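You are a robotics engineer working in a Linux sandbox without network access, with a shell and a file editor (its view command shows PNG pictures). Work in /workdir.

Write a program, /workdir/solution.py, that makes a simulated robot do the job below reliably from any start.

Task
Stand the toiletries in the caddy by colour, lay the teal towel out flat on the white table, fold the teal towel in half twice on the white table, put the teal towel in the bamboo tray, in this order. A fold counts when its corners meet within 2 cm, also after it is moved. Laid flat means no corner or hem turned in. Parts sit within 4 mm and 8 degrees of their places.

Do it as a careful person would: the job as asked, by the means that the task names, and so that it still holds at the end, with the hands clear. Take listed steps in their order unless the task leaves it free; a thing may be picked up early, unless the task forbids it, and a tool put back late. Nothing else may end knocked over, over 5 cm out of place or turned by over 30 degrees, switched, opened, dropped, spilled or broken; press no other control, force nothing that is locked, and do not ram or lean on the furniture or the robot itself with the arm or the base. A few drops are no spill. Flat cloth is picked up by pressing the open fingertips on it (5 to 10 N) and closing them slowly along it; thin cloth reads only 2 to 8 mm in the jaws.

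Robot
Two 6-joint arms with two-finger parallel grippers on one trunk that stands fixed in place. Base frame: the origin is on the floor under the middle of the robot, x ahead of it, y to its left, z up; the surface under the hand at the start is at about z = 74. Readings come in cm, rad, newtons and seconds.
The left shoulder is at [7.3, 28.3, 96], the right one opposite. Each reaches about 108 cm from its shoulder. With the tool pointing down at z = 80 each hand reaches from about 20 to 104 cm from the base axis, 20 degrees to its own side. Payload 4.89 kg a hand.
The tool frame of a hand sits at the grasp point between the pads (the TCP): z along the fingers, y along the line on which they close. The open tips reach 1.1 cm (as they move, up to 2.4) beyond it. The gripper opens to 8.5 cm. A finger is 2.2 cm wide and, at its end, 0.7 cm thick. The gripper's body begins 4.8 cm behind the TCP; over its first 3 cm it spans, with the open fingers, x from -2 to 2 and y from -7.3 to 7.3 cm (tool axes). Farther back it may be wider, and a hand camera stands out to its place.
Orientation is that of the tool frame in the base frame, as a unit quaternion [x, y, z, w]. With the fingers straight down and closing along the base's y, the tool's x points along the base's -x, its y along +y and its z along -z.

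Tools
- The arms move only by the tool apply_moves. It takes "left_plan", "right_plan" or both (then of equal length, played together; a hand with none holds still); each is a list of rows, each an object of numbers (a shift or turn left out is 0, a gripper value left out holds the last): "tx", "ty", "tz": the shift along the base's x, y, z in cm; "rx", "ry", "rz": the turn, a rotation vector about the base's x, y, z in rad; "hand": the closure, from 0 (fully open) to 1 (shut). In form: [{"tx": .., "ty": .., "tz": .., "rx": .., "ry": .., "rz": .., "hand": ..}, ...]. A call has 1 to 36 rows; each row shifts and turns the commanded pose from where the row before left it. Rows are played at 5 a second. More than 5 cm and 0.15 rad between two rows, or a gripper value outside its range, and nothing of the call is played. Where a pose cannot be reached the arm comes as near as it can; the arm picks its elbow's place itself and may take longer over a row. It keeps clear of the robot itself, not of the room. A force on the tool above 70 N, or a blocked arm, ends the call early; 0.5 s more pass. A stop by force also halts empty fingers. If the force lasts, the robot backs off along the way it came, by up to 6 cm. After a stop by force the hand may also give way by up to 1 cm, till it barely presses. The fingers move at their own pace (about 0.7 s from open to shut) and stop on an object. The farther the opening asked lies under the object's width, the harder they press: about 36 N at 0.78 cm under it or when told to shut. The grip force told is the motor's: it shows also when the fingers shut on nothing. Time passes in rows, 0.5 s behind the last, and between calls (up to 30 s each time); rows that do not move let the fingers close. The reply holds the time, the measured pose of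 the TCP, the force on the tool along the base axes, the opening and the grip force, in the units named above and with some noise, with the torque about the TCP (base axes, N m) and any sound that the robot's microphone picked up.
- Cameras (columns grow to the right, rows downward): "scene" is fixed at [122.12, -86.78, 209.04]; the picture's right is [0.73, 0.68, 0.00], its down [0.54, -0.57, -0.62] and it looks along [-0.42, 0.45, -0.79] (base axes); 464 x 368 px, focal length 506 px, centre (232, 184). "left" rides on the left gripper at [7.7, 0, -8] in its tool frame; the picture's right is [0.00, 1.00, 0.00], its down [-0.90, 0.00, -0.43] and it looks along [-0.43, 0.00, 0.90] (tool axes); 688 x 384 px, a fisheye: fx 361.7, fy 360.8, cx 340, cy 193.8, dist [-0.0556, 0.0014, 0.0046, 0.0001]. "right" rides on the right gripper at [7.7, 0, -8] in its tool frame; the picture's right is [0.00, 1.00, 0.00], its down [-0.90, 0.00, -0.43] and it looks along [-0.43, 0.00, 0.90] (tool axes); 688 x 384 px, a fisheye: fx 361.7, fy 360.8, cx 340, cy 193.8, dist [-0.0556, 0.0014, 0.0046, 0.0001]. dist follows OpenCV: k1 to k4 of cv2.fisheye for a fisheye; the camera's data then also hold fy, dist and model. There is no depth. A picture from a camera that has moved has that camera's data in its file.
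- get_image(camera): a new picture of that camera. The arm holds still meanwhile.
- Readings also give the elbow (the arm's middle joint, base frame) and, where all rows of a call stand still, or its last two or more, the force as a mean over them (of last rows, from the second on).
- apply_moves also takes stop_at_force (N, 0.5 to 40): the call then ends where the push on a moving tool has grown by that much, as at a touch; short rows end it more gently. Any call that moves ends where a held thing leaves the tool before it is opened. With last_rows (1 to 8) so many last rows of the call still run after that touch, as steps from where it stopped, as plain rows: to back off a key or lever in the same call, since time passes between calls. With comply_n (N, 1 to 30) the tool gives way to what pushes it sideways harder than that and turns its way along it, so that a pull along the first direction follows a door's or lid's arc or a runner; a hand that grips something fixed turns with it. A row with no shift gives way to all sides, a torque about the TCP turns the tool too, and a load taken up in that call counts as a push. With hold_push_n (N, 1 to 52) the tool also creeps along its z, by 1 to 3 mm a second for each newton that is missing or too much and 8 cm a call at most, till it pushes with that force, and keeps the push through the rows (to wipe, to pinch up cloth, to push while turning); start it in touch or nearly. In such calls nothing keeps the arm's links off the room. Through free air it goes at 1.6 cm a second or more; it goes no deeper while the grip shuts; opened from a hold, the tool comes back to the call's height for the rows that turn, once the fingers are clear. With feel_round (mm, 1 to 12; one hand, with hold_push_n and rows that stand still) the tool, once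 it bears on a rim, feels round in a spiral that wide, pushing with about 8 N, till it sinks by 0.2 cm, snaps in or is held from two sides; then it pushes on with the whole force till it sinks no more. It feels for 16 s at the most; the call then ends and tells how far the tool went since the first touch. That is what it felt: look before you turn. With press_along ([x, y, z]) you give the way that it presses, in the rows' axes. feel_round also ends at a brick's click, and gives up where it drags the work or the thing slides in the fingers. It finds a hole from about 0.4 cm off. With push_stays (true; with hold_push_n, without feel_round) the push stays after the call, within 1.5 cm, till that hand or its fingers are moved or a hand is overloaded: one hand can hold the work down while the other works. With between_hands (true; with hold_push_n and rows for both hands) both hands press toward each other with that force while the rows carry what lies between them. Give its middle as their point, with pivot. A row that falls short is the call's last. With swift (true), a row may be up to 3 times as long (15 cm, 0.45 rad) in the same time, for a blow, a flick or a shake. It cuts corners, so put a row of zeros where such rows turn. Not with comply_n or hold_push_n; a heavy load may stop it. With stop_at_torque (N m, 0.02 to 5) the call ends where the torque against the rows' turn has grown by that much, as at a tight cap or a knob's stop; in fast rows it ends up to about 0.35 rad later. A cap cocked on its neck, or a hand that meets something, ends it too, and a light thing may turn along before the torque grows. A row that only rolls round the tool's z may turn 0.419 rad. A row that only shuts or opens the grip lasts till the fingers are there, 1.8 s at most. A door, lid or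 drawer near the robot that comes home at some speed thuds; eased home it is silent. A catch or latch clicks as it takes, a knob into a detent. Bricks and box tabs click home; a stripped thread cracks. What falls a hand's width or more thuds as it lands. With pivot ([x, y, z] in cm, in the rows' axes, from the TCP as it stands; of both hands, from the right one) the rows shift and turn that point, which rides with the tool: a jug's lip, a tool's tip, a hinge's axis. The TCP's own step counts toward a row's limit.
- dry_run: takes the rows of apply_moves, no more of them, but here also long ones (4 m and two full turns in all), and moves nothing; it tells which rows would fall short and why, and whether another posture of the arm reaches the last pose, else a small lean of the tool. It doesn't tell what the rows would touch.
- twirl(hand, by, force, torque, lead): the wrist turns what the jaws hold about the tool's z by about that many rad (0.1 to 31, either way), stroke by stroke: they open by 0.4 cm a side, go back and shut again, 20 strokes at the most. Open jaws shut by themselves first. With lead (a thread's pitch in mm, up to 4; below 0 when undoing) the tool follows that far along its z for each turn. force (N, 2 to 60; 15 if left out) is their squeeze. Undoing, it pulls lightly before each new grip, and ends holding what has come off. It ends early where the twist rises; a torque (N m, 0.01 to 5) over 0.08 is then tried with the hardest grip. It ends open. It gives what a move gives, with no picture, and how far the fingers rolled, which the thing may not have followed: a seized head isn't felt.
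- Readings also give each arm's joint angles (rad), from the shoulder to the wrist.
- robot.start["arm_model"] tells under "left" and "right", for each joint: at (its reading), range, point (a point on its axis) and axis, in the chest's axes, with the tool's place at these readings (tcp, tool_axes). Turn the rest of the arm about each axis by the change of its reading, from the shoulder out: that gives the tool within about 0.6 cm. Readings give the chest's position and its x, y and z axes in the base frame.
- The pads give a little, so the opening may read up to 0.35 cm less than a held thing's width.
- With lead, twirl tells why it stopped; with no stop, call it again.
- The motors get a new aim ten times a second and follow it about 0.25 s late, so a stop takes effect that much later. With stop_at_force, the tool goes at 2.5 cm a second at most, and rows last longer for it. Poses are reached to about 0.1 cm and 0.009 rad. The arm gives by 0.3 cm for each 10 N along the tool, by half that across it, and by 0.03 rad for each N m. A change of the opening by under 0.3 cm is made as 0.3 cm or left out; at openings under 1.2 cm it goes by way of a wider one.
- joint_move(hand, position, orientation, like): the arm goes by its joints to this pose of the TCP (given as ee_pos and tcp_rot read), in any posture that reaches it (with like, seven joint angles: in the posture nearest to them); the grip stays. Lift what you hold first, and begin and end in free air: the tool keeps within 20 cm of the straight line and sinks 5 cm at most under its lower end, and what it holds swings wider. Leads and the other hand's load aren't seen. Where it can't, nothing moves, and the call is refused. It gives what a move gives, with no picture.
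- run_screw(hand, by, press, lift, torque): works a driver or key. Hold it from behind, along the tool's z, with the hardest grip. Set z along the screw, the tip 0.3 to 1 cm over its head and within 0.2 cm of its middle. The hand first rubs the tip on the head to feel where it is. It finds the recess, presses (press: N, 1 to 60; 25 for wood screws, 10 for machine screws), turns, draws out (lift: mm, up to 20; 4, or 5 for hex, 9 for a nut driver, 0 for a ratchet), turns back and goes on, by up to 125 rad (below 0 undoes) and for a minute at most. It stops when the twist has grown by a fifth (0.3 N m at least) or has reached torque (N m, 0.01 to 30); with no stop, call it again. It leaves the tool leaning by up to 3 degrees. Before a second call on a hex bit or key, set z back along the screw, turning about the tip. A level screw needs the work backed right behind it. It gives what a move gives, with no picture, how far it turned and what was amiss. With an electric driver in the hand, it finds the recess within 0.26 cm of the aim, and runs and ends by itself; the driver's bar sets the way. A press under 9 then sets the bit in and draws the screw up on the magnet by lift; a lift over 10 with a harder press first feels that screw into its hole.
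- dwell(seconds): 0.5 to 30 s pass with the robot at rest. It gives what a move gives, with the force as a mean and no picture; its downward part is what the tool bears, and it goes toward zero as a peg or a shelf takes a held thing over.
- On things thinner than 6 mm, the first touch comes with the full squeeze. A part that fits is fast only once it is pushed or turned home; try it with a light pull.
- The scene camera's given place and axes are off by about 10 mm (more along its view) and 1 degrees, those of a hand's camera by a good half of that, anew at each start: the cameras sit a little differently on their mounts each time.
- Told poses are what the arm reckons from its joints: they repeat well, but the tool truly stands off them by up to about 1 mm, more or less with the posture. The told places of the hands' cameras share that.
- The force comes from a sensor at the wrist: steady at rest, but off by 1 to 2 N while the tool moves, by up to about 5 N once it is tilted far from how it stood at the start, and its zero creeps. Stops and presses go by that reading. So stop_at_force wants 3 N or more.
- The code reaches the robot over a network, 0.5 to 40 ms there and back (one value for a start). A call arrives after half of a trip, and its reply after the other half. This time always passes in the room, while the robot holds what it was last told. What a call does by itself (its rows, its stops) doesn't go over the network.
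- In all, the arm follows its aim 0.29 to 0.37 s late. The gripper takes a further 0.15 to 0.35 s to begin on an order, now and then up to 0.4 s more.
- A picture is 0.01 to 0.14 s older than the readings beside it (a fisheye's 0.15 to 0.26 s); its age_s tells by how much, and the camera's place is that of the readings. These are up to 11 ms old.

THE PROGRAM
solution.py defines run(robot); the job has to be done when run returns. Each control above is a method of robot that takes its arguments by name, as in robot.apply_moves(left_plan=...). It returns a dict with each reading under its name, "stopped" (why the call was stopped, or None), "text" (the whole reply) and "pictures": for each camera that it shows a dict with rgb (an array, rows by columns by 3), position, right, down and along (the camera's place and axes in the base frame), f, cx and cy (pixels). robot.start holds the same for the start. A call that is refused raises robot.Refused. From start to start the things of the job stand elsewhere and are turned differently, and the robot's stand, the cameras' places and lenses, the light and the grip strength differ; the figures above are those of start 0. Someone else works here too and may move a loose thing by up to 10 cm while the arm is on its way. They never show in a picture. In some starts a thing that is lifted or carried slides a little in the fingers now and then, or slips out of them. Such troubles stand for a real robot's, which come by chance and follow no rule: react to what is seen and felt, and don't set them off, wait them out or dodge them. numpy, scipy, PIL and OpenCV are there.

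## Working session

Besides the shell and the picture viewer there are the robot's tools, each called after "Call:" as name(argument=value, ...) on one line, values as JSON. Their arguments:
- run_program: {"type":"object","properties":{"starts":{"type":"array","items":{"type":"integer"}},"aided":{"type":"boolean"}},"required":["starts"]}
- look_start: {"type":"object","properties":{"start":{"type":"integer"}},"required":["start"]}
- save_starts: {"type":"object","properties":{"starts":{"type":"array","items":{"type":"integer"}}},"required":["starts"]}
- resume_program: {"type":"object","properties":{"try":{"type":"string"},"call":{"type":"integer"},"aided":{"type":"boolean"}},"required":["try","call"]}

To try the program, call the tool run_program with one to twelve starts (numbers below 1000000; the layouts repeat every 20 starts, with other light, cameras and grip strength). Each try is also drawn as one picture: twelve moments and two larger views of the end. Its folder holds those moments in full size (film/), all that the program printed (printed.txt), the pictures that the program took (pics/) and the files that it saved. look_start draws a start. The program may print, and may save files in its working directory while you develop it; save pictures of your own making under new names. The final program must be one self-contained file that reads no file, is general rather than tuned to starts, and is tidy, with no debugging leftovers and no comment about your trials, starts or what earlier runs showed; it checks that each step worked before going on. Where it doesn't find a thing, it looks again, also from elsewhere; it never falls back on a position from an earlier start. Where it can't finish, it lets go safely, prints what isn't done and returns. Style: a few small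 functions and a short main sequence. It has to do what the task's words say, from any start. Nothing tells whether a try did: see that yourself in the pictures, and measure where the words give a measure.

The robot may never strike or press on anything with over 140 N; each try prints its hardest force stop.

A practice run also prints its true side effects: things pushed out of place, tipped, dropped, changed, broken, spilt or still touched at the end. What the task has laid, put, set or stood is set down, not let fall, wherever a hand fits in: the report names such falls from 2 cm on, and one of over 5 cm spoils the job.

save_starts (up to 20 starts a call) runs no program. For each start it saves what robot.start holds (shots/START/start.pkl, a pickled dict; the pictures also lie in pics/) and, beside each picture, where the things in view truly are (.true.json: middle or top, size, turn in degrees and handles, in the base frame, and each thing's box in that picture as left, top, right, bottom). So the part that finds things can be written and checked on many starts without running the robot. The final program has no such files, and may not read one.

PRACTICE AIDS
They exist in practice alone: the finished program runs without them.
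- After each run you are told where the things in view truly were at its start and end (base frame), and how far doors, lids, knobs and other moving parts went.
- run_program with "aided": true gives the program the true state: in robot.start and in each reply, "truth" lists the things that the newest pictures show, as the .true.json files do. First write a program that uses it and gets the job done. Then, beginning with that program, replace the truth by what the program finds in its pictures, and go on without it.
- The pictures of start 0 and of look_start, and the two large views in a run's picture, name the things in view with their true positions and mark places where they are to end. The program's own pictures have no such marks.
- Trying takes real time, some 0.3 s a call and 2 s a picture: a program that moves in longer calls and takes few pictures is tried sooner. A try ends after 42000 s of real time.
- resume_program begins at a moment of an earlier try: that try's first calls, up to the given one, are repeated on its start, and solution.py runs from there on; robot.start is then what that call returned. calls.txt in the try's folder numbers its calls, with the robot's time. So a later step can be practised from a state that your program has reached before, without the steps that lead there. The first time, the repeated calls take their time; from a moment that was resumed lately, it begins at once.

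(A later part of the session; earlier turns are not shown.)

```bash
cd /workdir && cat src/e_items.py
```

```text
# ---------------------------------------------------------------- getting to know the room

ASIDE = {LEFT: posed([48, 34], 114), RIGHT: posed([48, -42], 114)}
GRIP_HEIGHT = 4.2    # the fingertips, above a toiletry's foot
SQUEEZE = -0.6       # the least reckoned clearance with which the fingers still feel their way down


def survey(arms):
    """Find the table and what is on it, and learn how the hand cameras truly sit."""
    room = arms.room
    views = [View(arms.robot.start["pictures"][hand]) for hand in BOTH]
    for x, y, pitch in ((46, 23, 0.6), (58, 24, 0.3), (50, 16, 0.0), (42, 20, 0.3)):
        arms.move({hand: [posed([x, y * SIDE[hand]], 108, 0, pitch)] for hand in BOTH})
        views += [arms.look(hand) for hand in BOTH]
        find_table(room, views)
        find_vase(room, views)
        room.tray, room.caddy = find_tray(room, views), find_caddy(room, views[::2])
        if len(views) > 4 and room.tray is not None and room.caddy is not None:
            break
    else:
        raise Trouble("the tray or the caddy is not to be seen")
    calibrate(arms, RIGHT, ((45, 1.2, 0, 0), (30, 1.6, 0, 6), (32, 0, 0.44, -5), (35, -1.6, 0.7, 0)))
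    arms.travel({RIGHT: ASIDE[RIGHT]})
    views = views[::2] + calibrate(arms, LEFT, ((38, 0, 0.44, 0), (25, 2.0, 0.44, 7), (25, 0, 0.2, -7),
                                                (25, -0.8, 0, 7), (25, -2.0, 0.44, -7)))
    for view in views:
        view.remount(arms.mount[LEFT])
    for name in SIZES:
        remember(room, name, max((find_item(room, view, name) for view in views), key=lambda found: found[1])[0])
    cells = grid(room.low, room.high, 2.0)
    room.posts["towel"] = lifted(lifted(cells[evidence(views, "teal", lifted(cells, TABLE_Z + 1)) > 0], 1), TABLE_Z - 2)


def calibrate(arms, hand, stands):
    """Look at the caddy from these distances, yaws, pitches and offsets, and fit the camera's mount."""
    room = arms.room
    if hand == RIGHT:
        arms.travel({LEFT: posed([66, 28], 112)})
    for _ in range(3):
        views = [arms.inspect(hand, on_caddy(room.caddy, [0, 0]) + aside * lifted(unit(yaw + np.pi / 2), 0),
                              distance, yaw, pitch) for distance, yaw, pitch, aside in stands]
        frame = find_caddy(room, views[-2:])
        frame, mount, counts = fit_caddy(views, room.caddy if frame is None else frame, np.zeros(6), (20, 10, 4, 2))
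        log("cal", hand, mount[:3], np.degrees(mount[3:]), counts, caddy_error(frame))  #D
        if max(counts) > 90:
            set_caddy(room, frame)
        if sorted(counts)[1] > 90:
            arms.mount[hand] = mount
            return views
    raise Trouble(f"the {hand} camera does not get a good look at the caddy")


def set_caddy(room, frame):
    room.caddy = frame
    room.posts["caddy"] = box_posts(frame, CADDY_SIZE, CADDY_TOP, 1.8)
    for name, item in room.items.items():
        if item.seated:
            remember(room, name, seat(room, name))


def remember(room, name, item):
    room.items.pop(name, None) if item is None else room.items.update({name: item})
    room.posts[name] = np.zeros((0, 4)) if item is None else item.posts()


def seat(room, name):
    """The toiletry as it stands in its own place in the caddy."""
    item = Item(name, on_caddy(room.caddy, [PLACES[name], 0], CADDY_FLOOR),
                Rotation.from_euler("z", room.caddy[2]).as_matrix())
    item.seated = True
    return item


def track_caddy(arms, view):
    """Correct the caddy's place by this view, or look for it anew. Returns whether it was where expected."""
    room = arms.room
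    frame, _, (count,) = fit_caddy([view], room.caddy, reaches=(6, 3, 2))
    log("   caddy", count, caddy_error(frame))  #D
    if count >= 40:
        set_caddy(room, frame)
        return True
    for yaw in (0, 1.2, -1.2):
        view = arms.inspect(LEFT, on_caddy(room.caddy, [0, 0]), 40, yaw, 0.2, floor=CRUISE_Z + 3)
        frame = find_caddy(room, [view])
        if frame is not None:
            frame, _, (count,) = fit_caddy([view], frame)
            if count >= 50:
                there = norm(frame - room.caddy) < 0.5
                set_caddy(room, frame)
                return there
    raise Trouble("the caddy is not to be seen")


def confirm(arms, views, item, yaw):
    """Look at what the views take for this item from other sides. Returns it once two views agree, or else None."""
    for turn in (-1.5, 1.5, -0.7):
        views.append(arms.inspect(LEFT, item.middle(), 22, yaw + turn, -0.1))
        again = find_item(arms.room, views[-1], item.name)[0]
        for guess in (again, item) if again else (item,):
            both, score = fit_item(views[-2:], guess, (6, 4, 2))
            log("   both", round(score, 2), both.stands(), item_error(both))  #D
            if score > 0.39 and both.stands():
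                return both
            if score > 0.39 and again and not (item.stands() or again.stands()):
                return right_way_round(views[-2:] + [arms.inspect(LEFT, both.middle(), 24)], both)
        item = again or item
    return None


def locate(arms, name):
    """Find a toiletry on the table: where it was last seen, else anywhere."""
    room = arms.room
    spots = [[x, y] for y in (0.8, 0.55, 0.25) for x in (0.25, 0.7)] * TABLE_SIZE + room.low
    stands = [(lifted(spot, TABLE_Z), 42, 0) for spot in spots]
    if name in room.items:
        stands = [(room.items[name].middle(), distance, yaw) for distance, yaw in ((23, 0.7), (38, -0.5))] + stands
    for point, distance, yaw in stands:
        view = arms.inspect(LEFT, point, distance, yaw, -0.1)
        if (item := find_item(room, view, name)[0]) and (item := confirm(arms, [view], item, yaw)):
            remember(room, name, item)
            return item
    raise Trouble(f"the {name} toiletry is not to be seen")


# ---------------------------------------------------------------- standing the toiletries in the caddy

def way_down(arms, item, poses, widths):
    """For each pose that grips this item, the clearance on the way down to it with these openings."""
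    but = (item.name, "caddy") if item.seated else (item.name,)
    return np.array([min(arms.room.clearance(LEFT, [raised(pose, up) for up in (0, 3, 7, 13)], width, but).min(), 1.6)
                     for pose, width in zip(poses, np.broadcast_to(widths, len(poses)))])


def upright_grips(item, pitch):
    """Poses that grip a standing item at this pitch, and the width that each holds."""
    step = np.pi / 2 if item.name == SOAP else np.pi / 12
    yaws = np.arange(-np.pi, np.pi, step) + heading(item.axes[:, 0]) % step * (item.name == SOAP)
    across = np.abs(np.sin(yaws - heading(item.axes[:, 0]))) > 0.7
    return posed(item.foot[:2], item.foot[2] + GRIP_HEIGHT, yaws, pitch), np.where(across, item.size[0], item.size[1])


def plan_grip(arms, item, pitches=(0, 0.2, 0.4, -0.2, 0.6, -0.4)):
    """The best way to take a standing item and put it in its place: clearance, both poses and the width held."""
    best, goal = None, seat(arms.room, item.name)
    for pitch in pitches:
        (takes, widths), (puts, put_widths) = upright_grips(item, pitch), upright_grips(goal, pitch)
        take_gaps, put_gaps = way_down(arms, item, takes, widths + 2.2), way_down(arms, goal, puts, put_widths + 1.0)
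        gaps = np.minimum.outer(take_gaps, put_gaps) - 9 * np.not_equal.outer(widths, put_widths)
        turns = np.abs(np.subtract.outer(takes[:, 3], puts[:, 3])) + np.abs(takes[:, 3:4]) + np.abs(puts[:, 3])
        scores = gaps + 0.2 * np.add.outer(take_gaps, put_gaps) - 0.8 * abs(pitch) - 0.04 * turns - 0.1 * put_widths
        i, j = np.unravel_index(scores.argmax(), scores.shape)
        if best is None or scores[i, j] > best[0]:
            best = scores[i, j], gaps[i, j], takes[i], puts[j], widths[i]
    return best[1:]


def holds(arms, width):
    return abs(arms.width(LEFT) - width + 0.1) < 0.45


def let_go(arms, width):
    """Open a little, so that the item can right itself between the fingers, and rise."""
    arms.grip([LEFT], [width + 0.3] * 3 + [width + 1.0])
    arms.move({LEFT: [at_height(arms.pose[LEFT], max(CRUISE_Z, arms.pose[LEFT][2]))]}, step=2.0)


def take(arms, item, pose, width):
    """Grip the item, if a last look finds it still in its place. Returns whether it is held."""
    opening = min(width + 2.2, OPEN)
    arms.travel({LEFT: raised(pose, 9)}, width=opening)
    seen, score = fit_item([arms.look(LEFT)], item, (8, 4, 2))
    log("   over", round(score, 2), item_error(seen))  #D
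    if score < 0.12 or norm(seen.middle() - item.middle()) > 0.7:
        return False
    if not arms.move({LEFT: [pose]}, step=1.5, stop_at_force=5):
        arms.grip([LEFT], np.linspace(width + 1.4, width - 0.8, 6))
        log("   grip", arms.width(LEFT), width)  #D
        if holds(arms, width):
            return True
    let_go(arms, opening - 1.0)
    return False


def set_down(arms, pose, width):
    """Set the held item on the table by this pose, or else where the hand is, feeling for the table."""
    if holds(arms, width):
        with contextlib.suppress(Trouble):
            arms.travel({LEFT: raised(pose, 3)}, step=2.5)
    if holds(arms, width):
        arms.move({LEFT: [at_height(arms.pose[LEFT], min(pose[2], arms.pose[LEFT][2]) - 1)]}, step=0.2, stop_at_force=4)
    let_go(arms, width)


def rim_contact(arms):
    """Press the held item lightly on what stops it, and tell from the torque where on its foot that is."""
    loads = []
    for by in (-0.13, 0.55):
        arms.move({LEFT: [raised(arms.pose[LEFT], by)]})
        arms.reply = arms.robot.dwell(seconds=0.5)
        loads.append(np.r_[arms.force(LEFT), arms.reply["left_ft_torque"]])
    force, torque = np.split(loads[0] - loads[1], 2)
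    foot = TIP * tool_axes(arms.pose[LEFT])[:, 2] - GRIP_HEIGHT * UP
    log("      load", force, torque)  #D
    return np.cross(UP, 100 * torque - np.cross(foot, force))[:2] / max(force[2], 1) * (force[2] > 1)


def ease_in(arms, name, pose, width):
    """Lower the item into its hole; where it meets the rim, lift it and shift away from there."""
    rim = pose[2] + CADDY_TOP - CADDY_FLOOR
    pose, last = raised(pose, -0.5), np.zeros(2)
    for _ in range(14):
        arms.move({LEFT: [at_height(pose, arms.pose[LEFT][2])]})
        arms.move({LEFT: [pose]}, step=0.15, stop_at_force=4)
        log("   down", round(arms.pose[LEFT][2] - rim, 2), truth_offset(name))  #D
        if not holds(arms, width):
            return False
        if arms.pose[LEFT][2] < rim - 1.0:
            arms.grip([LEFT], [width - 0.8] * 3, hold_push_n=4, press_along=[0, 0, -1])
            return True
        contact = turned(rim_contact(arms), -arms.room.caddy[2]) / SIZES[name][:2]
        away = -contact / (norm(contact) + 1e-6)
        log("      away", away, contact)  #D
        pose[:2] += turned(away * (0.17 if away @ last > 0.7 else 0.1), arms.room.caddy[2])
        last = away
    arms.move({LEFT: [at_height(arms.pose[LEFT], CRUISE_Z)]}, step=2.0)
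    return False


def square_up(arms, soap, width):
    """Close once on the two faces of the soap that are not this far apart: that sets it true to the hand."""
    poses, widths = map(np.concatenate, zip(*(upright_grips(soap, pitch) for pitch in (0, 0.3, -0.3))))
    gaps = way_down(arms, soap, poses, widths + 2.2) - 9 * (widths == width)
    k = np.argmax(gaps - np.abs(poses[:, 3:5]) @ [0.04, 0.8])
    if gaps[k] > 0.3 and take(arms, soap, poses[k], widths[k]):
        let_go(arms, widths[k])


def line_up(arms, name, put, width):
    """Bring the held item down to just over its hole, looking at the caddy twice. Returns the pose that seats it."""
    room, yaw = arms.room, put[3] - arms.room.caddy[2]
    arms.travel({LEFT: at_height(put, CRUISE_Z)}, step=2.2)
    for above in (5.0, 1.3):
        if not (holds(arms, width) and track_caddy(arms, arms.look(LEFT))):
            raise Trouble("the toiletry has slipped or the caddy has moved")
        put = np.r_[seat(room, name).at([0, 0, GRIP_HEIGHT]), put[3] + wrap(room.caddy[2] + yaw - put[3]), put[4:]]
        arms.move({LEFT: [at_height(put, arms.pose[LEFT][2])]}, step=2.2)
        arms.move({LEFT: [at_height(put, CADDY_TOP + GRIP_HEIGHT + above)]}, step=1.0, stop_at_force=5)
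    return put


def stow(arms, item):
    """Take a standing item to its place in the caddy, or else put it back. Returns whether it went home."""
    gap, pose, put, width = plan_grip(arms, item)
    log(item.name, item_error(item), "gap", round(gap, 2), pose, put, width)  #D
    if gap < SQUEEZE:
        raise Trouble(f"there is no room to take the {item.name} toiletry")
    if item.name == SOAP:
        square_up(arms, item, width)
    if not take(arms, item, pose, width):
        return False
    with contextlib.suppress(Trouble):
        if ease_in(arms, item.name, line_up(arms, item.name, put, width), width):
            let_go(arms, width)
            return True
    set_down(arms, pose, width)
    return False


def plan_righting(arms, item, width, lean, sense):
    """Clearance and poses to take a lying item by a grip that leans toward its top and to set it on a free spot.

    From a good lean it is swung upright; else it is laid there so that it can be taken that way next.
    """
    room, point, upright = arms.room, item.at([0, 0, GRIP_HEIGHT - 0.8]), lean > 0.3
    pose = posed(point[:2], max(TABLE_Z + 0.5 + 0.8 * abs(lean), point[2] - 0.6),
                 heading(sense * item.axes[:, 2]), sense * lean)
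    spots = grid([35, -10], [80, 40], 5).reshape(-1, 2)
    z, pitch = (TABLE_Z + GRIP_HEIGHT - 0.8, sense * (lean - np.pi / 2)) if upright else pose[[2, 4]]
    puts = posed(spots[np.argsort(-room.free_gap(spots))[:16], None], z, np.arange(-3, 3.1, 0.5), pitch).reshape(-1, 6)
    then = raised(puts, 7) if upright else posed(puts[:, :2], z + 0.7, puts[:, 3], sense * 0.8)
    gaps = np.min([room.clearance(LEFT, poses, width + 1, [item.name]) for poses in (puts, raised(puts, 14), then)], 0)
    k = np.argmax(np.minimum(gaps, 3) + 0.3 * np.minimum(room.free_gap(puts[:, :2]), 10)
                  - 0.05 * norm(puts[:, :2] - [55, 15]) - 0.1 * abs(puts[:, 3] - pose[3]))
    return min(way_down(arms, item, [pose], width + 2.2)[0], gaps[k]), upright, pose, puts[k]


def stand_up(arms, item):
    """Set a lying item on its foot, or at least move it to where that can be done."""
    width = item.size[1 if abs(item.axes[2, 0]) > 0.7 else 0]
    plans = [plan_righting(arms, item, width, lean, sense) for lean in (0.8, 0.6, 0.4, 0, -0.3, -0.6) for sense in (1, -1)]
    gap, upright, pose, put = max(plans, key=lambda plan: min(plan[0], 1.2) + 0.8 * plan[1])
    log(item.name, "lies", item_error(item), "gap", round(gap, 2), pose, put)  #D
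    if gap < SQUEEZE:
        raise Trouble(f"there is no room to take the {item.name} toiletry")
    if take(arms, item, pose, width):
        set_down(arms, put, width)
        remember(arms.room, item.name, Item(item.name, lifted(put[:2], TABLE_Z), np.eye(3)))


def is_seated(arms, name):
    """Whether the item's colour shows where it would stand in the caddy, from one side or the other."""
    for turn in (np.pi / 2, -np.pi / 2, np.pi / 2):
        view = arms.inspect(LEFT, seat(arms.room, name).middle(), 24, wrap(arms.room.caddy[2] + turn), 0.0)
        if track_caddy(arms, view):
            item = seat(arms.room, name)
            facing = item.size[0] / 2 * unit(heading(view.position - item.foot))
            body = item.foot + np.linspace([[0, 0, 0.6], [*facing, 3.2]], [[0, 0, 3], [*facing, 0.68 * item.size[2]]], 9)
            seen = fit_item([view], item, (4, 2))[0]
            log("   seated", evidence([view], name, body).T.ravel().round(1), seen.foot - item.foot, truth_offset(name))  #D
            if (evidence([view], name, body) > 0.3).sum() >= 4 and norm(seen.foot - item.foot) < 0.6:
                return True
    return False


def stand_toiletries(arms):
    """Put each toiletry in its place, those that are easy to get at first, and try again where it fails."""
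    room, tries = arms.room, dict.fromkeys(SIZES, 0)

    def ease(name):
        item = room.items.get(name)
        return (min(plan_grip(arms, item)[0], 1.0) if item and item.stands() else 0) - 0.3 * tries[name]

    while left := [name for name in SIZES if name not in room.items or not room.items[name].seated]:
        name = max(left, key=ease)
        tries[name] += 1
        if tries[name] > 12:
            raise Trouble(f"the {name} toiletry would not go into the caddy")
        try:
            item = locate(arms, name)
            if not item.stands():
                stand_up(arms, item)
            elif stow(arms, item):
                remember(room, name, seat(room, name))
        except Trouble as trouble:
            log("TROUBLE", trouble)  #D
            tries[name] += 3
            if is_seated(arms, name):
                remember(room, name, seat(room, name))
        if name in room.items and room.items[name].seated and not is_seated(arms, name):
            remember(room, name, None)
```

```bash
cd /workdir && cat src/f_towel.py src/g_cloth.py
```

```text
# ---------------------------------------------------------------- seeing the towel

TOWEL = np.array([27.5, 41.0])
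THICKNESS = 0.55
CELL = 0.2
WATCHING = {LEFT: posed([52, 17], 114, 0, 0.35), RIGHT: posed([66, -17], 112, 0, 0.2)}


def table_view(arms, camera, view=None):
    """A picture in which all that the other arm and the tall things cover counts as not seen."""
    view = view or arms.look(camera)
    posts = np.vstack(list(arms.room.posts.values()))
    posts = posts[posts[:, 3] > TABLE_Z + 3]
    balls = [np.c_[posts[:, :2], TABLE_Z + share * (posts[:, 3] - TABLE_Z - posts[:, 2] / 2), posts[:, 2] * 1.2]
             for share in (0.4, 0.6, 0.8, 1)]
    balls += [part[0] + [0, 0, 0, 1.5] for hand in BOTH
              for part in arm_shape(hand, arms.pose[hand], OPEN)[hand == camera:2]]
    for *middle, radius in np.vstack(balls):
        if (middle - view.position) @ view.axes[2] > 0:
            size = 1.1 * view.picture["f"] * radius / norm(middle - view.position)
            cv2.circle(view.clear, view.project(middle).astype(int).tolist(), int(size) + 1, 0, -1)
    return view


class Cloth:
    """The towel as it shows from above: the cells that it covers, its outline (anticlockwise) and its corners."""

    def __init__(self, room, views, z):
        self.origin, self.z = room.low - 5, z
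        points = lifted(grid(self.origin, room.high + 5, CELL), z)
        votes = weights = best = 0
        for view in views:
            rays = view.position - points
            sight = view.sample(view.clear, points) * rays[..., 2] / norm(rays)
            weight = sight ** 6 / norm(rays) ** 2
            votes, weights = votes + weight * view.sample(view.colour("teal"), points), weights + weight
            best = np.maximum(best, sight)
        covered = ndimage.gaussian_filter(votes / (weights + 1e-12), 1) > 0.5
        covered = cv2.morphologyEx(covered.astype(np.uint8), cv2.MORPH_OPEN, np.ones((3, 3)))
        lines = cv2.findContours(covered, cv2.RETR_EXTERNAL, cv2.CHAIN_APPROX_NONE)[0]
        line = max(lines, key=cv2.contourArea, default=np.zeros((1, 1, 2), np.int32))
        self.area = cv2.contourArea(line) * CELL ** 2
        self.mask = cv2.drawContours(0 * covered, [line], 0, 1, -1)
        self.sight = ndimage.minimum_filter(best, 9)[line[:, 0, 1], line[:, 0, 0]]
        self.outline = ndimage.gaussian_filter1d(self.origin + CELL * line[:, 0, ::-1], 1, axis=0, mode="wrap")
        self.middle = self.origin + CELL * np.argwhere(self.mask).mean(0)
        back, ahead = (np.roll(self.outline, steps, 0) - self.outline for steps in (14, -14))
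        self.angles = (heading(back) - heading(ahead)) % (2 * np.pi)
        self.inward = unit(heading(ahead) + self.angles / 2)
        self.corners = np.nonzero((self.angles == ndimage.minimum_filter1d(self.angles, 25, mode="wrap"))
                                  & (self.angles < 2.4))[0]

    def between(self, first, last):
        """The outline from one of its points on to another."""
        return np.roll(self.outline, -first, 0)[:(last - first) % len(self.outline) + 1]

    def bulge(self, first, last):
        """How far the outline strays from the straight line between two of its points."""
        part = self.between(first, last) - self.outline[first]
        return np.abs(turned(part, -heading(part[-1]))[:, 1]).max()

    def rectangle(self):
        """The four corners, if the outline has just four straight sides that meet squarely; else None."""
        four = np.sort(sorted(self.corners, key=lambda k: self.angles[k])[:4])
        if len(four) < 4 or max(self.bulge(a, b) for a, b in zip(four, np.roll(four, -1))) > 1.3:
            return None
        corners = self.outline[four] - 0.25 * self.inward[four]
        directions = heading(np.roll(corners, -1, 0) - corners)
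        square = np.abs(wrap(directions - np.roll(directions, 1) - np.pi / 2)).max() < 0.16
        return corners if square and np.abs(self.angles[four] - np.pi / 2).max() < 0.45 else None

    def box(self):
        """Four corners, anticlockwise, each as far out along both sides as the outline reaches near it."""
        middle, _, degrees = cv2.minAreaRect(np.float32(self.outline))
        own = turned(self.outline - middle, -np.radians(degrees))
        corners = [sign * (sign * own[own @ sign > (own @ sign).max() - 2]).max(0)
                   for sign in np.array([[1, 1], [-1, 1], [-1, -1], [1, -1]])]
        return middle + turned(corners, np.radians(degrees))

    def drift(self, view, xy):
        """How far the cloth round xy lies from where it was seen, and the area that does not match even so."""
        first = np.round((xy - self.origin) / CELL).astype(int)
        points = self.origin + CELL * (first + grid([-60, -60], [61, 61], 1))
        seen = evidence([view], "teal", lifted(points, self.z)).astype(np.float32)
        known = np.pad(self.mask, 68)[first[0]:first[0] + 137, first[1]:first[1] + 137]
        fits = cv2.matchTemplate(2 * known.astype(np.float32) - 1, seen, cv2.TM_CCORR)
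        shifts = -CELL * grid([-8, -8], [9, 9], 1)
        misses = (np.abs(seen).sum() - fits) / 2 * CELL ** 2 + 0.8 * norm(shifts)
        return shifts.reshape(-1, 2)[misses.argmin()], misses.min()


def see_towel(arms):
    """Look the table over from above, till the whole outline of the towel has been seen steeply."""
    room = arms.room
    arms.travel(WATCHING)
    arms.grip(BOTH, [OPEN])
    views = [table_view(arms, hand) for hand in BOTH]
    spots = list(room.low + TABLE_SIZE * [[0.25, 0.25], [0.25, 0.7], [0.7, 0.25], [0.7, 0.7]])
    for _ in range(7):
        cloth = Cloth(room, views, TABLE_Z + 1)
        log("   cloth", len(views), round(cloth.area), round(cloth.sight.min(), 2))  #D
        if cloth.area > 100 and cloth.sight.min() > 0.75:
            break
        spot = cloth.outline[cloth.sight.argmin()] if cloth.area > 100 or not spots else spots.pop(0)
        hand = LEFT if spot[1] > 0 else RIGHT
        views.append(table_view(arms, hand, arms.inspect(hand, lifted(spot, TABLE_Z), 42 + len(views), 0, 0.3)))
    if cloth.area < 100:
        raise Trouble("the towel is not to be seen")
    layers = min(TOWEL.prod() / cloth.area, 4)
    return Cloth(room, views, room.ground(cloth.middle) + 0.1 + layers * THICKNESS / 2)


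def sides(corners):
    return norm(np.roll(corners, -1, 0) - corners)


def facing(corners, toward):
    """A box's corners, anticlockwise, beginning with the two that lie this way."""
    corners = corners[np.argsort(heading(corners - corners.mean(0)))]
    return np.roll(corners, -np.argmax(np.sin(heading(np.roll(corners, -1, 0) - corners) - toward)), 0)


# ---------------------------------------------------------------- holding cloth

PINCH = 4.6          # the opening with which the fingertips are set on the cloth
LOW = TABLE_Z + 0.9  # fingertips that hold cloth just off the table
HOVER = TABLE_Z + 9
ARMS_APART = 0.5
SCOOP_ROLL = 0.35


def way_gaps(arms, hand, ways, width):
    """The least clearance along each of many ways."""
    return arms.room.clearance(hand, ways.reshape(-1, 6), width).reshape(ways.shape[:2]).min(1)


def variants(xy, heights, yaw, rolls=0.0):
    """Ways that take the fingertips through these places, with the hand turned by half turns and leaning."""
    return np.array([posed(xy, heights, flipped, pitch, rolls * np.cos(flipped - yaw))
                     for flipped in wrap(yaw, np.pi) + np.array([0, np.pi, -np.pi]) for pitch in (0, 0.15, -0.15, 0.3, -0.3)])


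def assign(arms, grips, width, choices=BOTH):
    """All clear ways to give each grip, an array of ways to choose from, a hand and one of them; best first."""
    found = []
    for hands in itertools.permutations(choices, len(grips)):
        short = []
        for hand, ways in zip(hands, grips):
            gaps = np.minimum(way_gaps(arms, hand, ways, width), 2.0)
            costs = 4 * np.abs(ways[:, 0, 4]) + 0.15 * np.abs(ways[:, :, 3]).max(1)
            costs += 0.004 * norm(ways[:, :, :2] - [20, 42 * SIDE[hand]]).max(1)
            short.append([(gaps[k], costs[k], ways[k]) for k in np.argsort(costs) if gaps[k] > 0.3])
        for choice in itertools.product(*short):
            gaps, costs, ways = zip(*choice)
            ways = dict(zip(hands, ways))
            gap = min(*gaps, arms_gap(*(ways.get(hand, ASIDE[hand]) for hand in BOTH), width).min() - ARMS_APART)
            found += [(sum(costs) - gap, ways)] if gap > 0.3 else []
    return [ways for _, ways in sorted(found, key=lambda entry: entry[0])]


def touch(arms, cloth, poses, opening):
    """Set the open fingertips on the cloth, if it still lies as it was seen. Returns whether it did."""
    arms.travel({hand: at_height(poses[hand], HOVER) if hand in poses else ASIDE[hand] for hand in BOTH},
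                floor=HOVER + 3, width=opening)
    drifts = [cloth.drift(table_view(arms, hand), pose[:2]) for hand, pose in poses.items()]
    log("   drift", [(d[0].round(1).tolist(), round(d[1])) for d in drifts])  #D
    if max(miss for _, miss in drifts) > (25 if cloth.area > 450 else 50):
        return False
    for (hand, pose), (shift, _) in zip(poses.items(), drifts):
        arms.move({hand: [at_height(pose + posed(shift), HOVER - 2)]})
        arms.move({hand: [at_height(pose + posed(shift), TABLE_Z + 0.4 - set_back(opening))]}, step=0.3, stop_at_force=5)
    return True


def pinch(arms, cloth, poses):
    """Press the open fingertips on the cloth and close them slowly along it. Returns whether all then hold it."""
    hands = list(poses)
    if not touch(arms, cloth, poses, PINCH):
        return False
    arms.grip(hands, [PINCH] * 3 + list(np.linspace(PINCH, 0, 10)) + [0], hold_push_n=7, press_along=[0, 0, -1])
    log("   pinch", [(hand, round(arms.pose[hand][2], 1), arms.width(hand)) for hand in hands])  #D
    if not arms.reply["stopped"]:
        arms.move({hand: [raised(arms.pose[hand], 1.5)] for hand in hands}, step=0.8)
        if holds_cloth(arms, hands):
            return True
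    release(arms, hands, smooth=True)
    return False


def pinned(pin, widths, rolls):
    """For these openings and rolls, the poses that keep the upper fingertip where the rolled pose pin is."""
    poses = posed(pin[:2], *pin[2:5], np.sign(pin[5]) * rolls)
    axes, widths = tool_axes(poses), np.asarray(widths)[..., None]
    poses[..., :3] += set_back(widths) * axes[..., 2] - np.sign(pin[5]) * widths / 2 * axes[..., 1]
    return poses


def scoop(arms, cloth, pins, depth, gap):
    """Take all layers at an edge: one fingertip pins them so deep inside it, the other closes along the table.

    Returns whether the cloth still lay as it was seen.
    """
    opening, paths = depth + 1.0, {}
    firsts = {hand: pinned(pin, opening, 0.03) for hand, pin in pins.items()}
    if not touch(arms, cloth, firsts, opening):
        return False
    widths = np.r_[opening, np.linspace(opening, gap, int(3 * (opening - gap)) + 1), gap]
    for hand, pin in pins.items():
        pin, spans = pin + (arms.pose[hand] - firsts[hand]) * [1, 1, 1, 0, 0, 0], np.maximum(widths, 1.0)
        thickness = pin[2] - arms.room.ground(pin[:2]) - 1.1 * abs(pin[4]) - 0.22
        log("   stack", thickness, arms.force(hand))  #D
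        paths[hand] = pinned(raised(pin, -0.1), spans, np.clip(thickness / (spans + 0.7), 0.03, SCOOP_ROLL))
    arms.move({hand: path[:1] for hand, path in paths.items()})
    arms.play(paths, widths[1:])
    log("   scooped", [arms.reply[hand + "_grip_force"] for hand in pins])  #D
    if loose := [hand for hand in pins if arms.reply[hand + "_grip_force"] < 3]:
        arms.grip(loose, [gap - 0.32] * 2)
    return True


def holds_cloth(arms, hands):
    return all(0.12 < arms.width(hand) < 3 for hand in hands)


def release(arms, hands, opening=PINCH, slide=0 * UP, smooth=False):
    """Open, sliding this way, and rise. To smooth a pinched fold out, the fingertips bear on it as they part."""
    widths = list(np.linspace(1.2, opening + 0.6, int(opening) + 2))
    if smooth:
        arms.grip(hands, [0] * 4 + widths, slide, hold_push_n=3, press_along=[0, 0, -1])
    arms.grip(hands, widths[-1:] if smooth else widths, slide)
    arms.move({hand: way_out(arms.pose[hand]) for hand in hands}, step=2.0)


def way_out(pose):
    """Back along the fingers, then up, the roll undone."""
    back = np.r_[-tool_axes(pose)[:, 2], 0, 0, 0]
    return [pose + back, pose + 2 * back, pose + 3.5 * back, (pose + 3.5 * back) * [1, 1, 1, 1, 1, 0] + posed([0, 0], 5.5)]


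def stretch(arms, ways):
    """Draw the hands apart till the cloth between them is taut, as far as the arms then have room on these ways."""
    apart = posed(unit(heading(arms.pose[LEFT] - arms.pose[RIGHT])))
    left, right = sampled([ways[hand] for hand in BOTH], 4.0)
    most = next((by for by in (2.5, 1.5, 0.8) if arms_gap(left + by * apart, right - by * apart, 1).min() > 2.6), 0.3)
    span = norm((arms.pose[LEFT] - arms.pose[RIGHT])[:2])  #D
    arms.move({hand: [arms.pose[hand] + most * SIDE[hand] * apart] for hand in BOTH}, step=0.12, stop_at_force=4)
    log("   stretch", span, norm((arms.pose[LEFT] - arms.pose[RIGHT])[:2]), (arms.force(RIGHT) - arms.force(LEFT)) @ apart[:3] / 2, most)  #D


# ---------------------------------------------------------------- laying the towel out

GOING = np.array([0, 1 / 3, 2 / 3, 1, 1, 1, 1, 1])   # at each pose of a way: the share of the way to its start,
DRAWN = np.array([0, 0, 0, 0, 0.1, 0.4, 0.75, 1])    # and that of drawing the cloth out from there


def free_stretches(room, hang, breadth):
    """Rows of start, direction, length and merit for drawing out cloth that hangs so long and so broad.

    Best is a long stretch, square to the table, that leaves the cloth where the hands have the most room.
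    """
    roomy = (room.low + room.high) / 2 * [0.5, 1] + [25, -1]
    starts = grid(room.low + 3, room.high, 2.5).reshape(-1, 2)
    starts = starts[(room.free_gap(starts) > 4) & (starts[:, 0] < 85) & (np.abs(starts[:, 1]) < 40)]
    angles, found = np.arange(-np.pi, np.pi, np.pi / 12), []
    for extra in (10, 5, 1):
        swept = grid([-1, -0.5], [hang + extra + 4.1, 0.51], np.array([(hang + extra + 5) / 10, 1 / 8]))
        swept = np.array([turned(swept.reshape(-1, 2) * [1, breadth], angle) for angle in angles])
        gaps = room.free_gap(starts[:, None, None] + swept).min(2)
        away = norm(starts[:, None] + (extra + hang / 2) * unit(angles) - roomy)
        merit = np.minimum(gaps, 4) + 0.1 * extra - 0.12 * away + 0.6 * np.cos(4 * angles) * (breadth in TOWEL)
        i, j = np.nonzero(gaps > 1)
        found.append(np.c_[starts[i], angles[j], np.full(len(i), hang + extra), merit[i, j]])
    return np.vstack(found)


def drawing_ways(poses, options, heights):
    """Ways, by option and hand, that lift the cloth, bring it over the start, turning as one, and draw it out."""
    here, starts, turns = poses[:, :2].mean(0), options[:, None, :2], GOING * options[:, 5:]
    pulls = options[:, 3:4] * unit(options[:, 2])
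    middles = here + GOING[:, None] * (starts - here) + DRAWN[:, None] * pulls[:, None]
    return np.stack([posed(middles + norm(pose[:2] - here) * unit(heading(pose[:2] - here) + turns),
                           heights, pose[3] + turns, pose[4]) for pose in poses], 1)


def plan_drawing(arms, poses, options, ahead, period, heights):
    """The ways for the best of these stretches that the hands can follow from their poses, or None.

    Without turning, the hands would have to draw toward ahead, give or take period.
    """
    room, hands = arms.room, list(poses)
    turns = wrap(options[:, 2] - ahead, period)
    options = np.c_[options, turns][np.argsort(0.5 * np.abs(turns) - options[:, 4])][:4000]
    best = -np.inf, None
    for first in range(0, len(options), 100):
        ways = drawing_ways(np.array(list(poses.values())), options[first:first + 100], heights)
        under = np.linspace(ways[:, 0, 1:3, :2], ways[:, -1, 1:3, :2], 5, axis=1).reshape(len(ways), 10, 2)
        clear = room.post_gap(lifted(lifted(under, TABLE_Z + 7), 3)) > 1
        for k, hand in enumerate(hands):
            leans = np.array([ways[:, k] + posed([0, 0], pitch=lean * (GOING - DRAWN)) for lean in (0, 0.6, -0.6)])
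            gaps = np.minimum(way_gaps(arms, hand, np.concatenate(leans), 1).reshape(3, -1), [[2], [1.9], [1.9]])
            ways[:, k] = leans[gaps.argmax(0), np.arange(len(ways))]
            clear &= gaps.max(0) > 1
        for way in ways[clear][:8]:
            gap = arms.clearance(dict(zip(hands, np.hstack([way, raised(way[:, -1:], 9)]))), 1, ASIDE)
            best = max(best, (gap - first / 500, dict(zip(hands, way))), key=lambda plan: plan[0]) if gap > 0.3 else best
            if best[0] > 0.9 - first / 250:
                return best[1]
    return best[1]


def holds_to_try(cloth, let_go_at, tries):
    """Where to take the towel up next, best first: the corners, the length that will hang, and its breadth.

    Best is a straight edge as long as one of the towel's own, by both of its ends. Failing that, the two
    ends of a diagonal, or else a single tip: from either, the towel falls open further.
    """
    found = []
    doubt = {k: 3 * max(cloth.angles[k] - 1.75, 0) + 1.5 * max(1.3 - cloth.angles[k], 0)
             + 1.5 * (norm(let_go_at - cloth.outline[k]) < 7).sum() ** 2 for k in cloth.corners}
    for a, b in itertools.permutations(cloth.corners, 2):
        length, bulge = norm(cloth.outline[a] - cloth.outline[b]), cloth.bulge(a, b)
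        for edge, other in (TOWEL, TOWEL[::-1]):
            if -3.5 < length - edge < 1.5 and bulge < 3 and cloth.area > 380:
                found.append((10 - doubt[a] - doubt[b] - bulge - 0.6 * abs(length - edge), (a, b), other - 3, edge))
        if a < b and length > norm(TOWEL) - 5 and tries % 4 != 3:
            found.append((4.5 - 0.5 * (doubt[a] + doubt[b]) - 0.3 * abs(length - norm(TOWEL)), (a, b), 24, length))
    for k in cloth.corners:
        far = norm(let_go_at - cloth.outline[k]).min() if len(let_go_at) else norm(cloth.outline[k] - cloth.middle)
        found.append((0.03 * far - 1 - 0.5 * abs(cloth.angles[k] - 1.5), (k,), norm(TOWEL) - 3, 18))
    log("   holds", [(round(float(f[0]), 1), [cloth.outline[k].round(0).tolist() for k in f[1]]) for f in sorted(found, reverse=True)[:4]])  #D
    return [hold[1:] for hold in sorted(found, reverse=True)]


def plan_spread(arms, cloth, corners, hang, breadth):
    """Ways for hands that pinch the cloth at these corners and draw it out, or None."""
    points = [cloth.outline[k] + (1.9 + max(1.5 - cloth.angles[k], 0)) * cloth.inward[k] for k in corners]
    yaw = heading(points[1] - points[0] if len(points) == 2 else cloth.inward[corners[0]])
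    ahead, period = yaw - np.pi / 2 * (len(points) - 1), 2 * np.pi if breadth in TOWEL else np.pi
    heights = LOW + np.interp(GOING + DRAWN, [0, 1, 2], [12, hang + 1.5, 0])
    options = free_stretches(arms.room, hang, breadth)
    for ways in assign(arms, [variants(xy, (LOW, HOVER, heights[0]), yaw) for xy in points], PINCH)[:4]:
        ways = plan_drawing(arms, {hand: way[0] for hand, way in ways.items()}, options, ahead, period, heights)
        log("   plan", np.round(points, 1).tolist(), ways and {h: w[[0, 3, -1]].round(1).tolist() for h, w in ways.items()}, ways and round(arms.clearance(ways, 1, ASIDE), 1))  #D
        if ways:
            return ways
    return None


def draw_out(arms, ways):
    """Lift the held cloth till it hangs still, taut between the hands, draw it out along the ways and let go."""
    arms.move({hand: way[:4] for hand, way in ways.items()}, step=2.5)
    if len(ways) == 2 and holds_cloth(arms, ways):
        stretch(arms, {hand: way[3:] for hand, way in ways.items()})
    arms.robot.dwell(seconds=1.5)
    arms.move({hand: way[4:] + posed((arms.pose[hand] - way[3])[:2]) for hand, way in ways.items()}, step=1.8)
    toward = heading(sum(way[-1] - way[3] for way in ways.values()))
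    release(arms, list(ways), PINCH, lifted(0.6 * unit(toward), 0), smooth=True)


def spread(arms, cloth, let_go_at, tries):
    """Take the towel up and draw it out once. Returns where the hands have let go of it since it last moved."""
    for hold in holds_to_try(cloth, let_go_at, tries):
        if ways := plan_spread(arms, cloth, *hold):
            if pinch(arms, cloth, {hand: way[0] for hand, way in ways.items()}):
                draw_out(arms, ways)
                let_go_at = []
            return np.array([*let_go_at, *(arms.pose[hand][:2] for hand in ways)])
    raise Trouble("there is no way to take the towel up")
```

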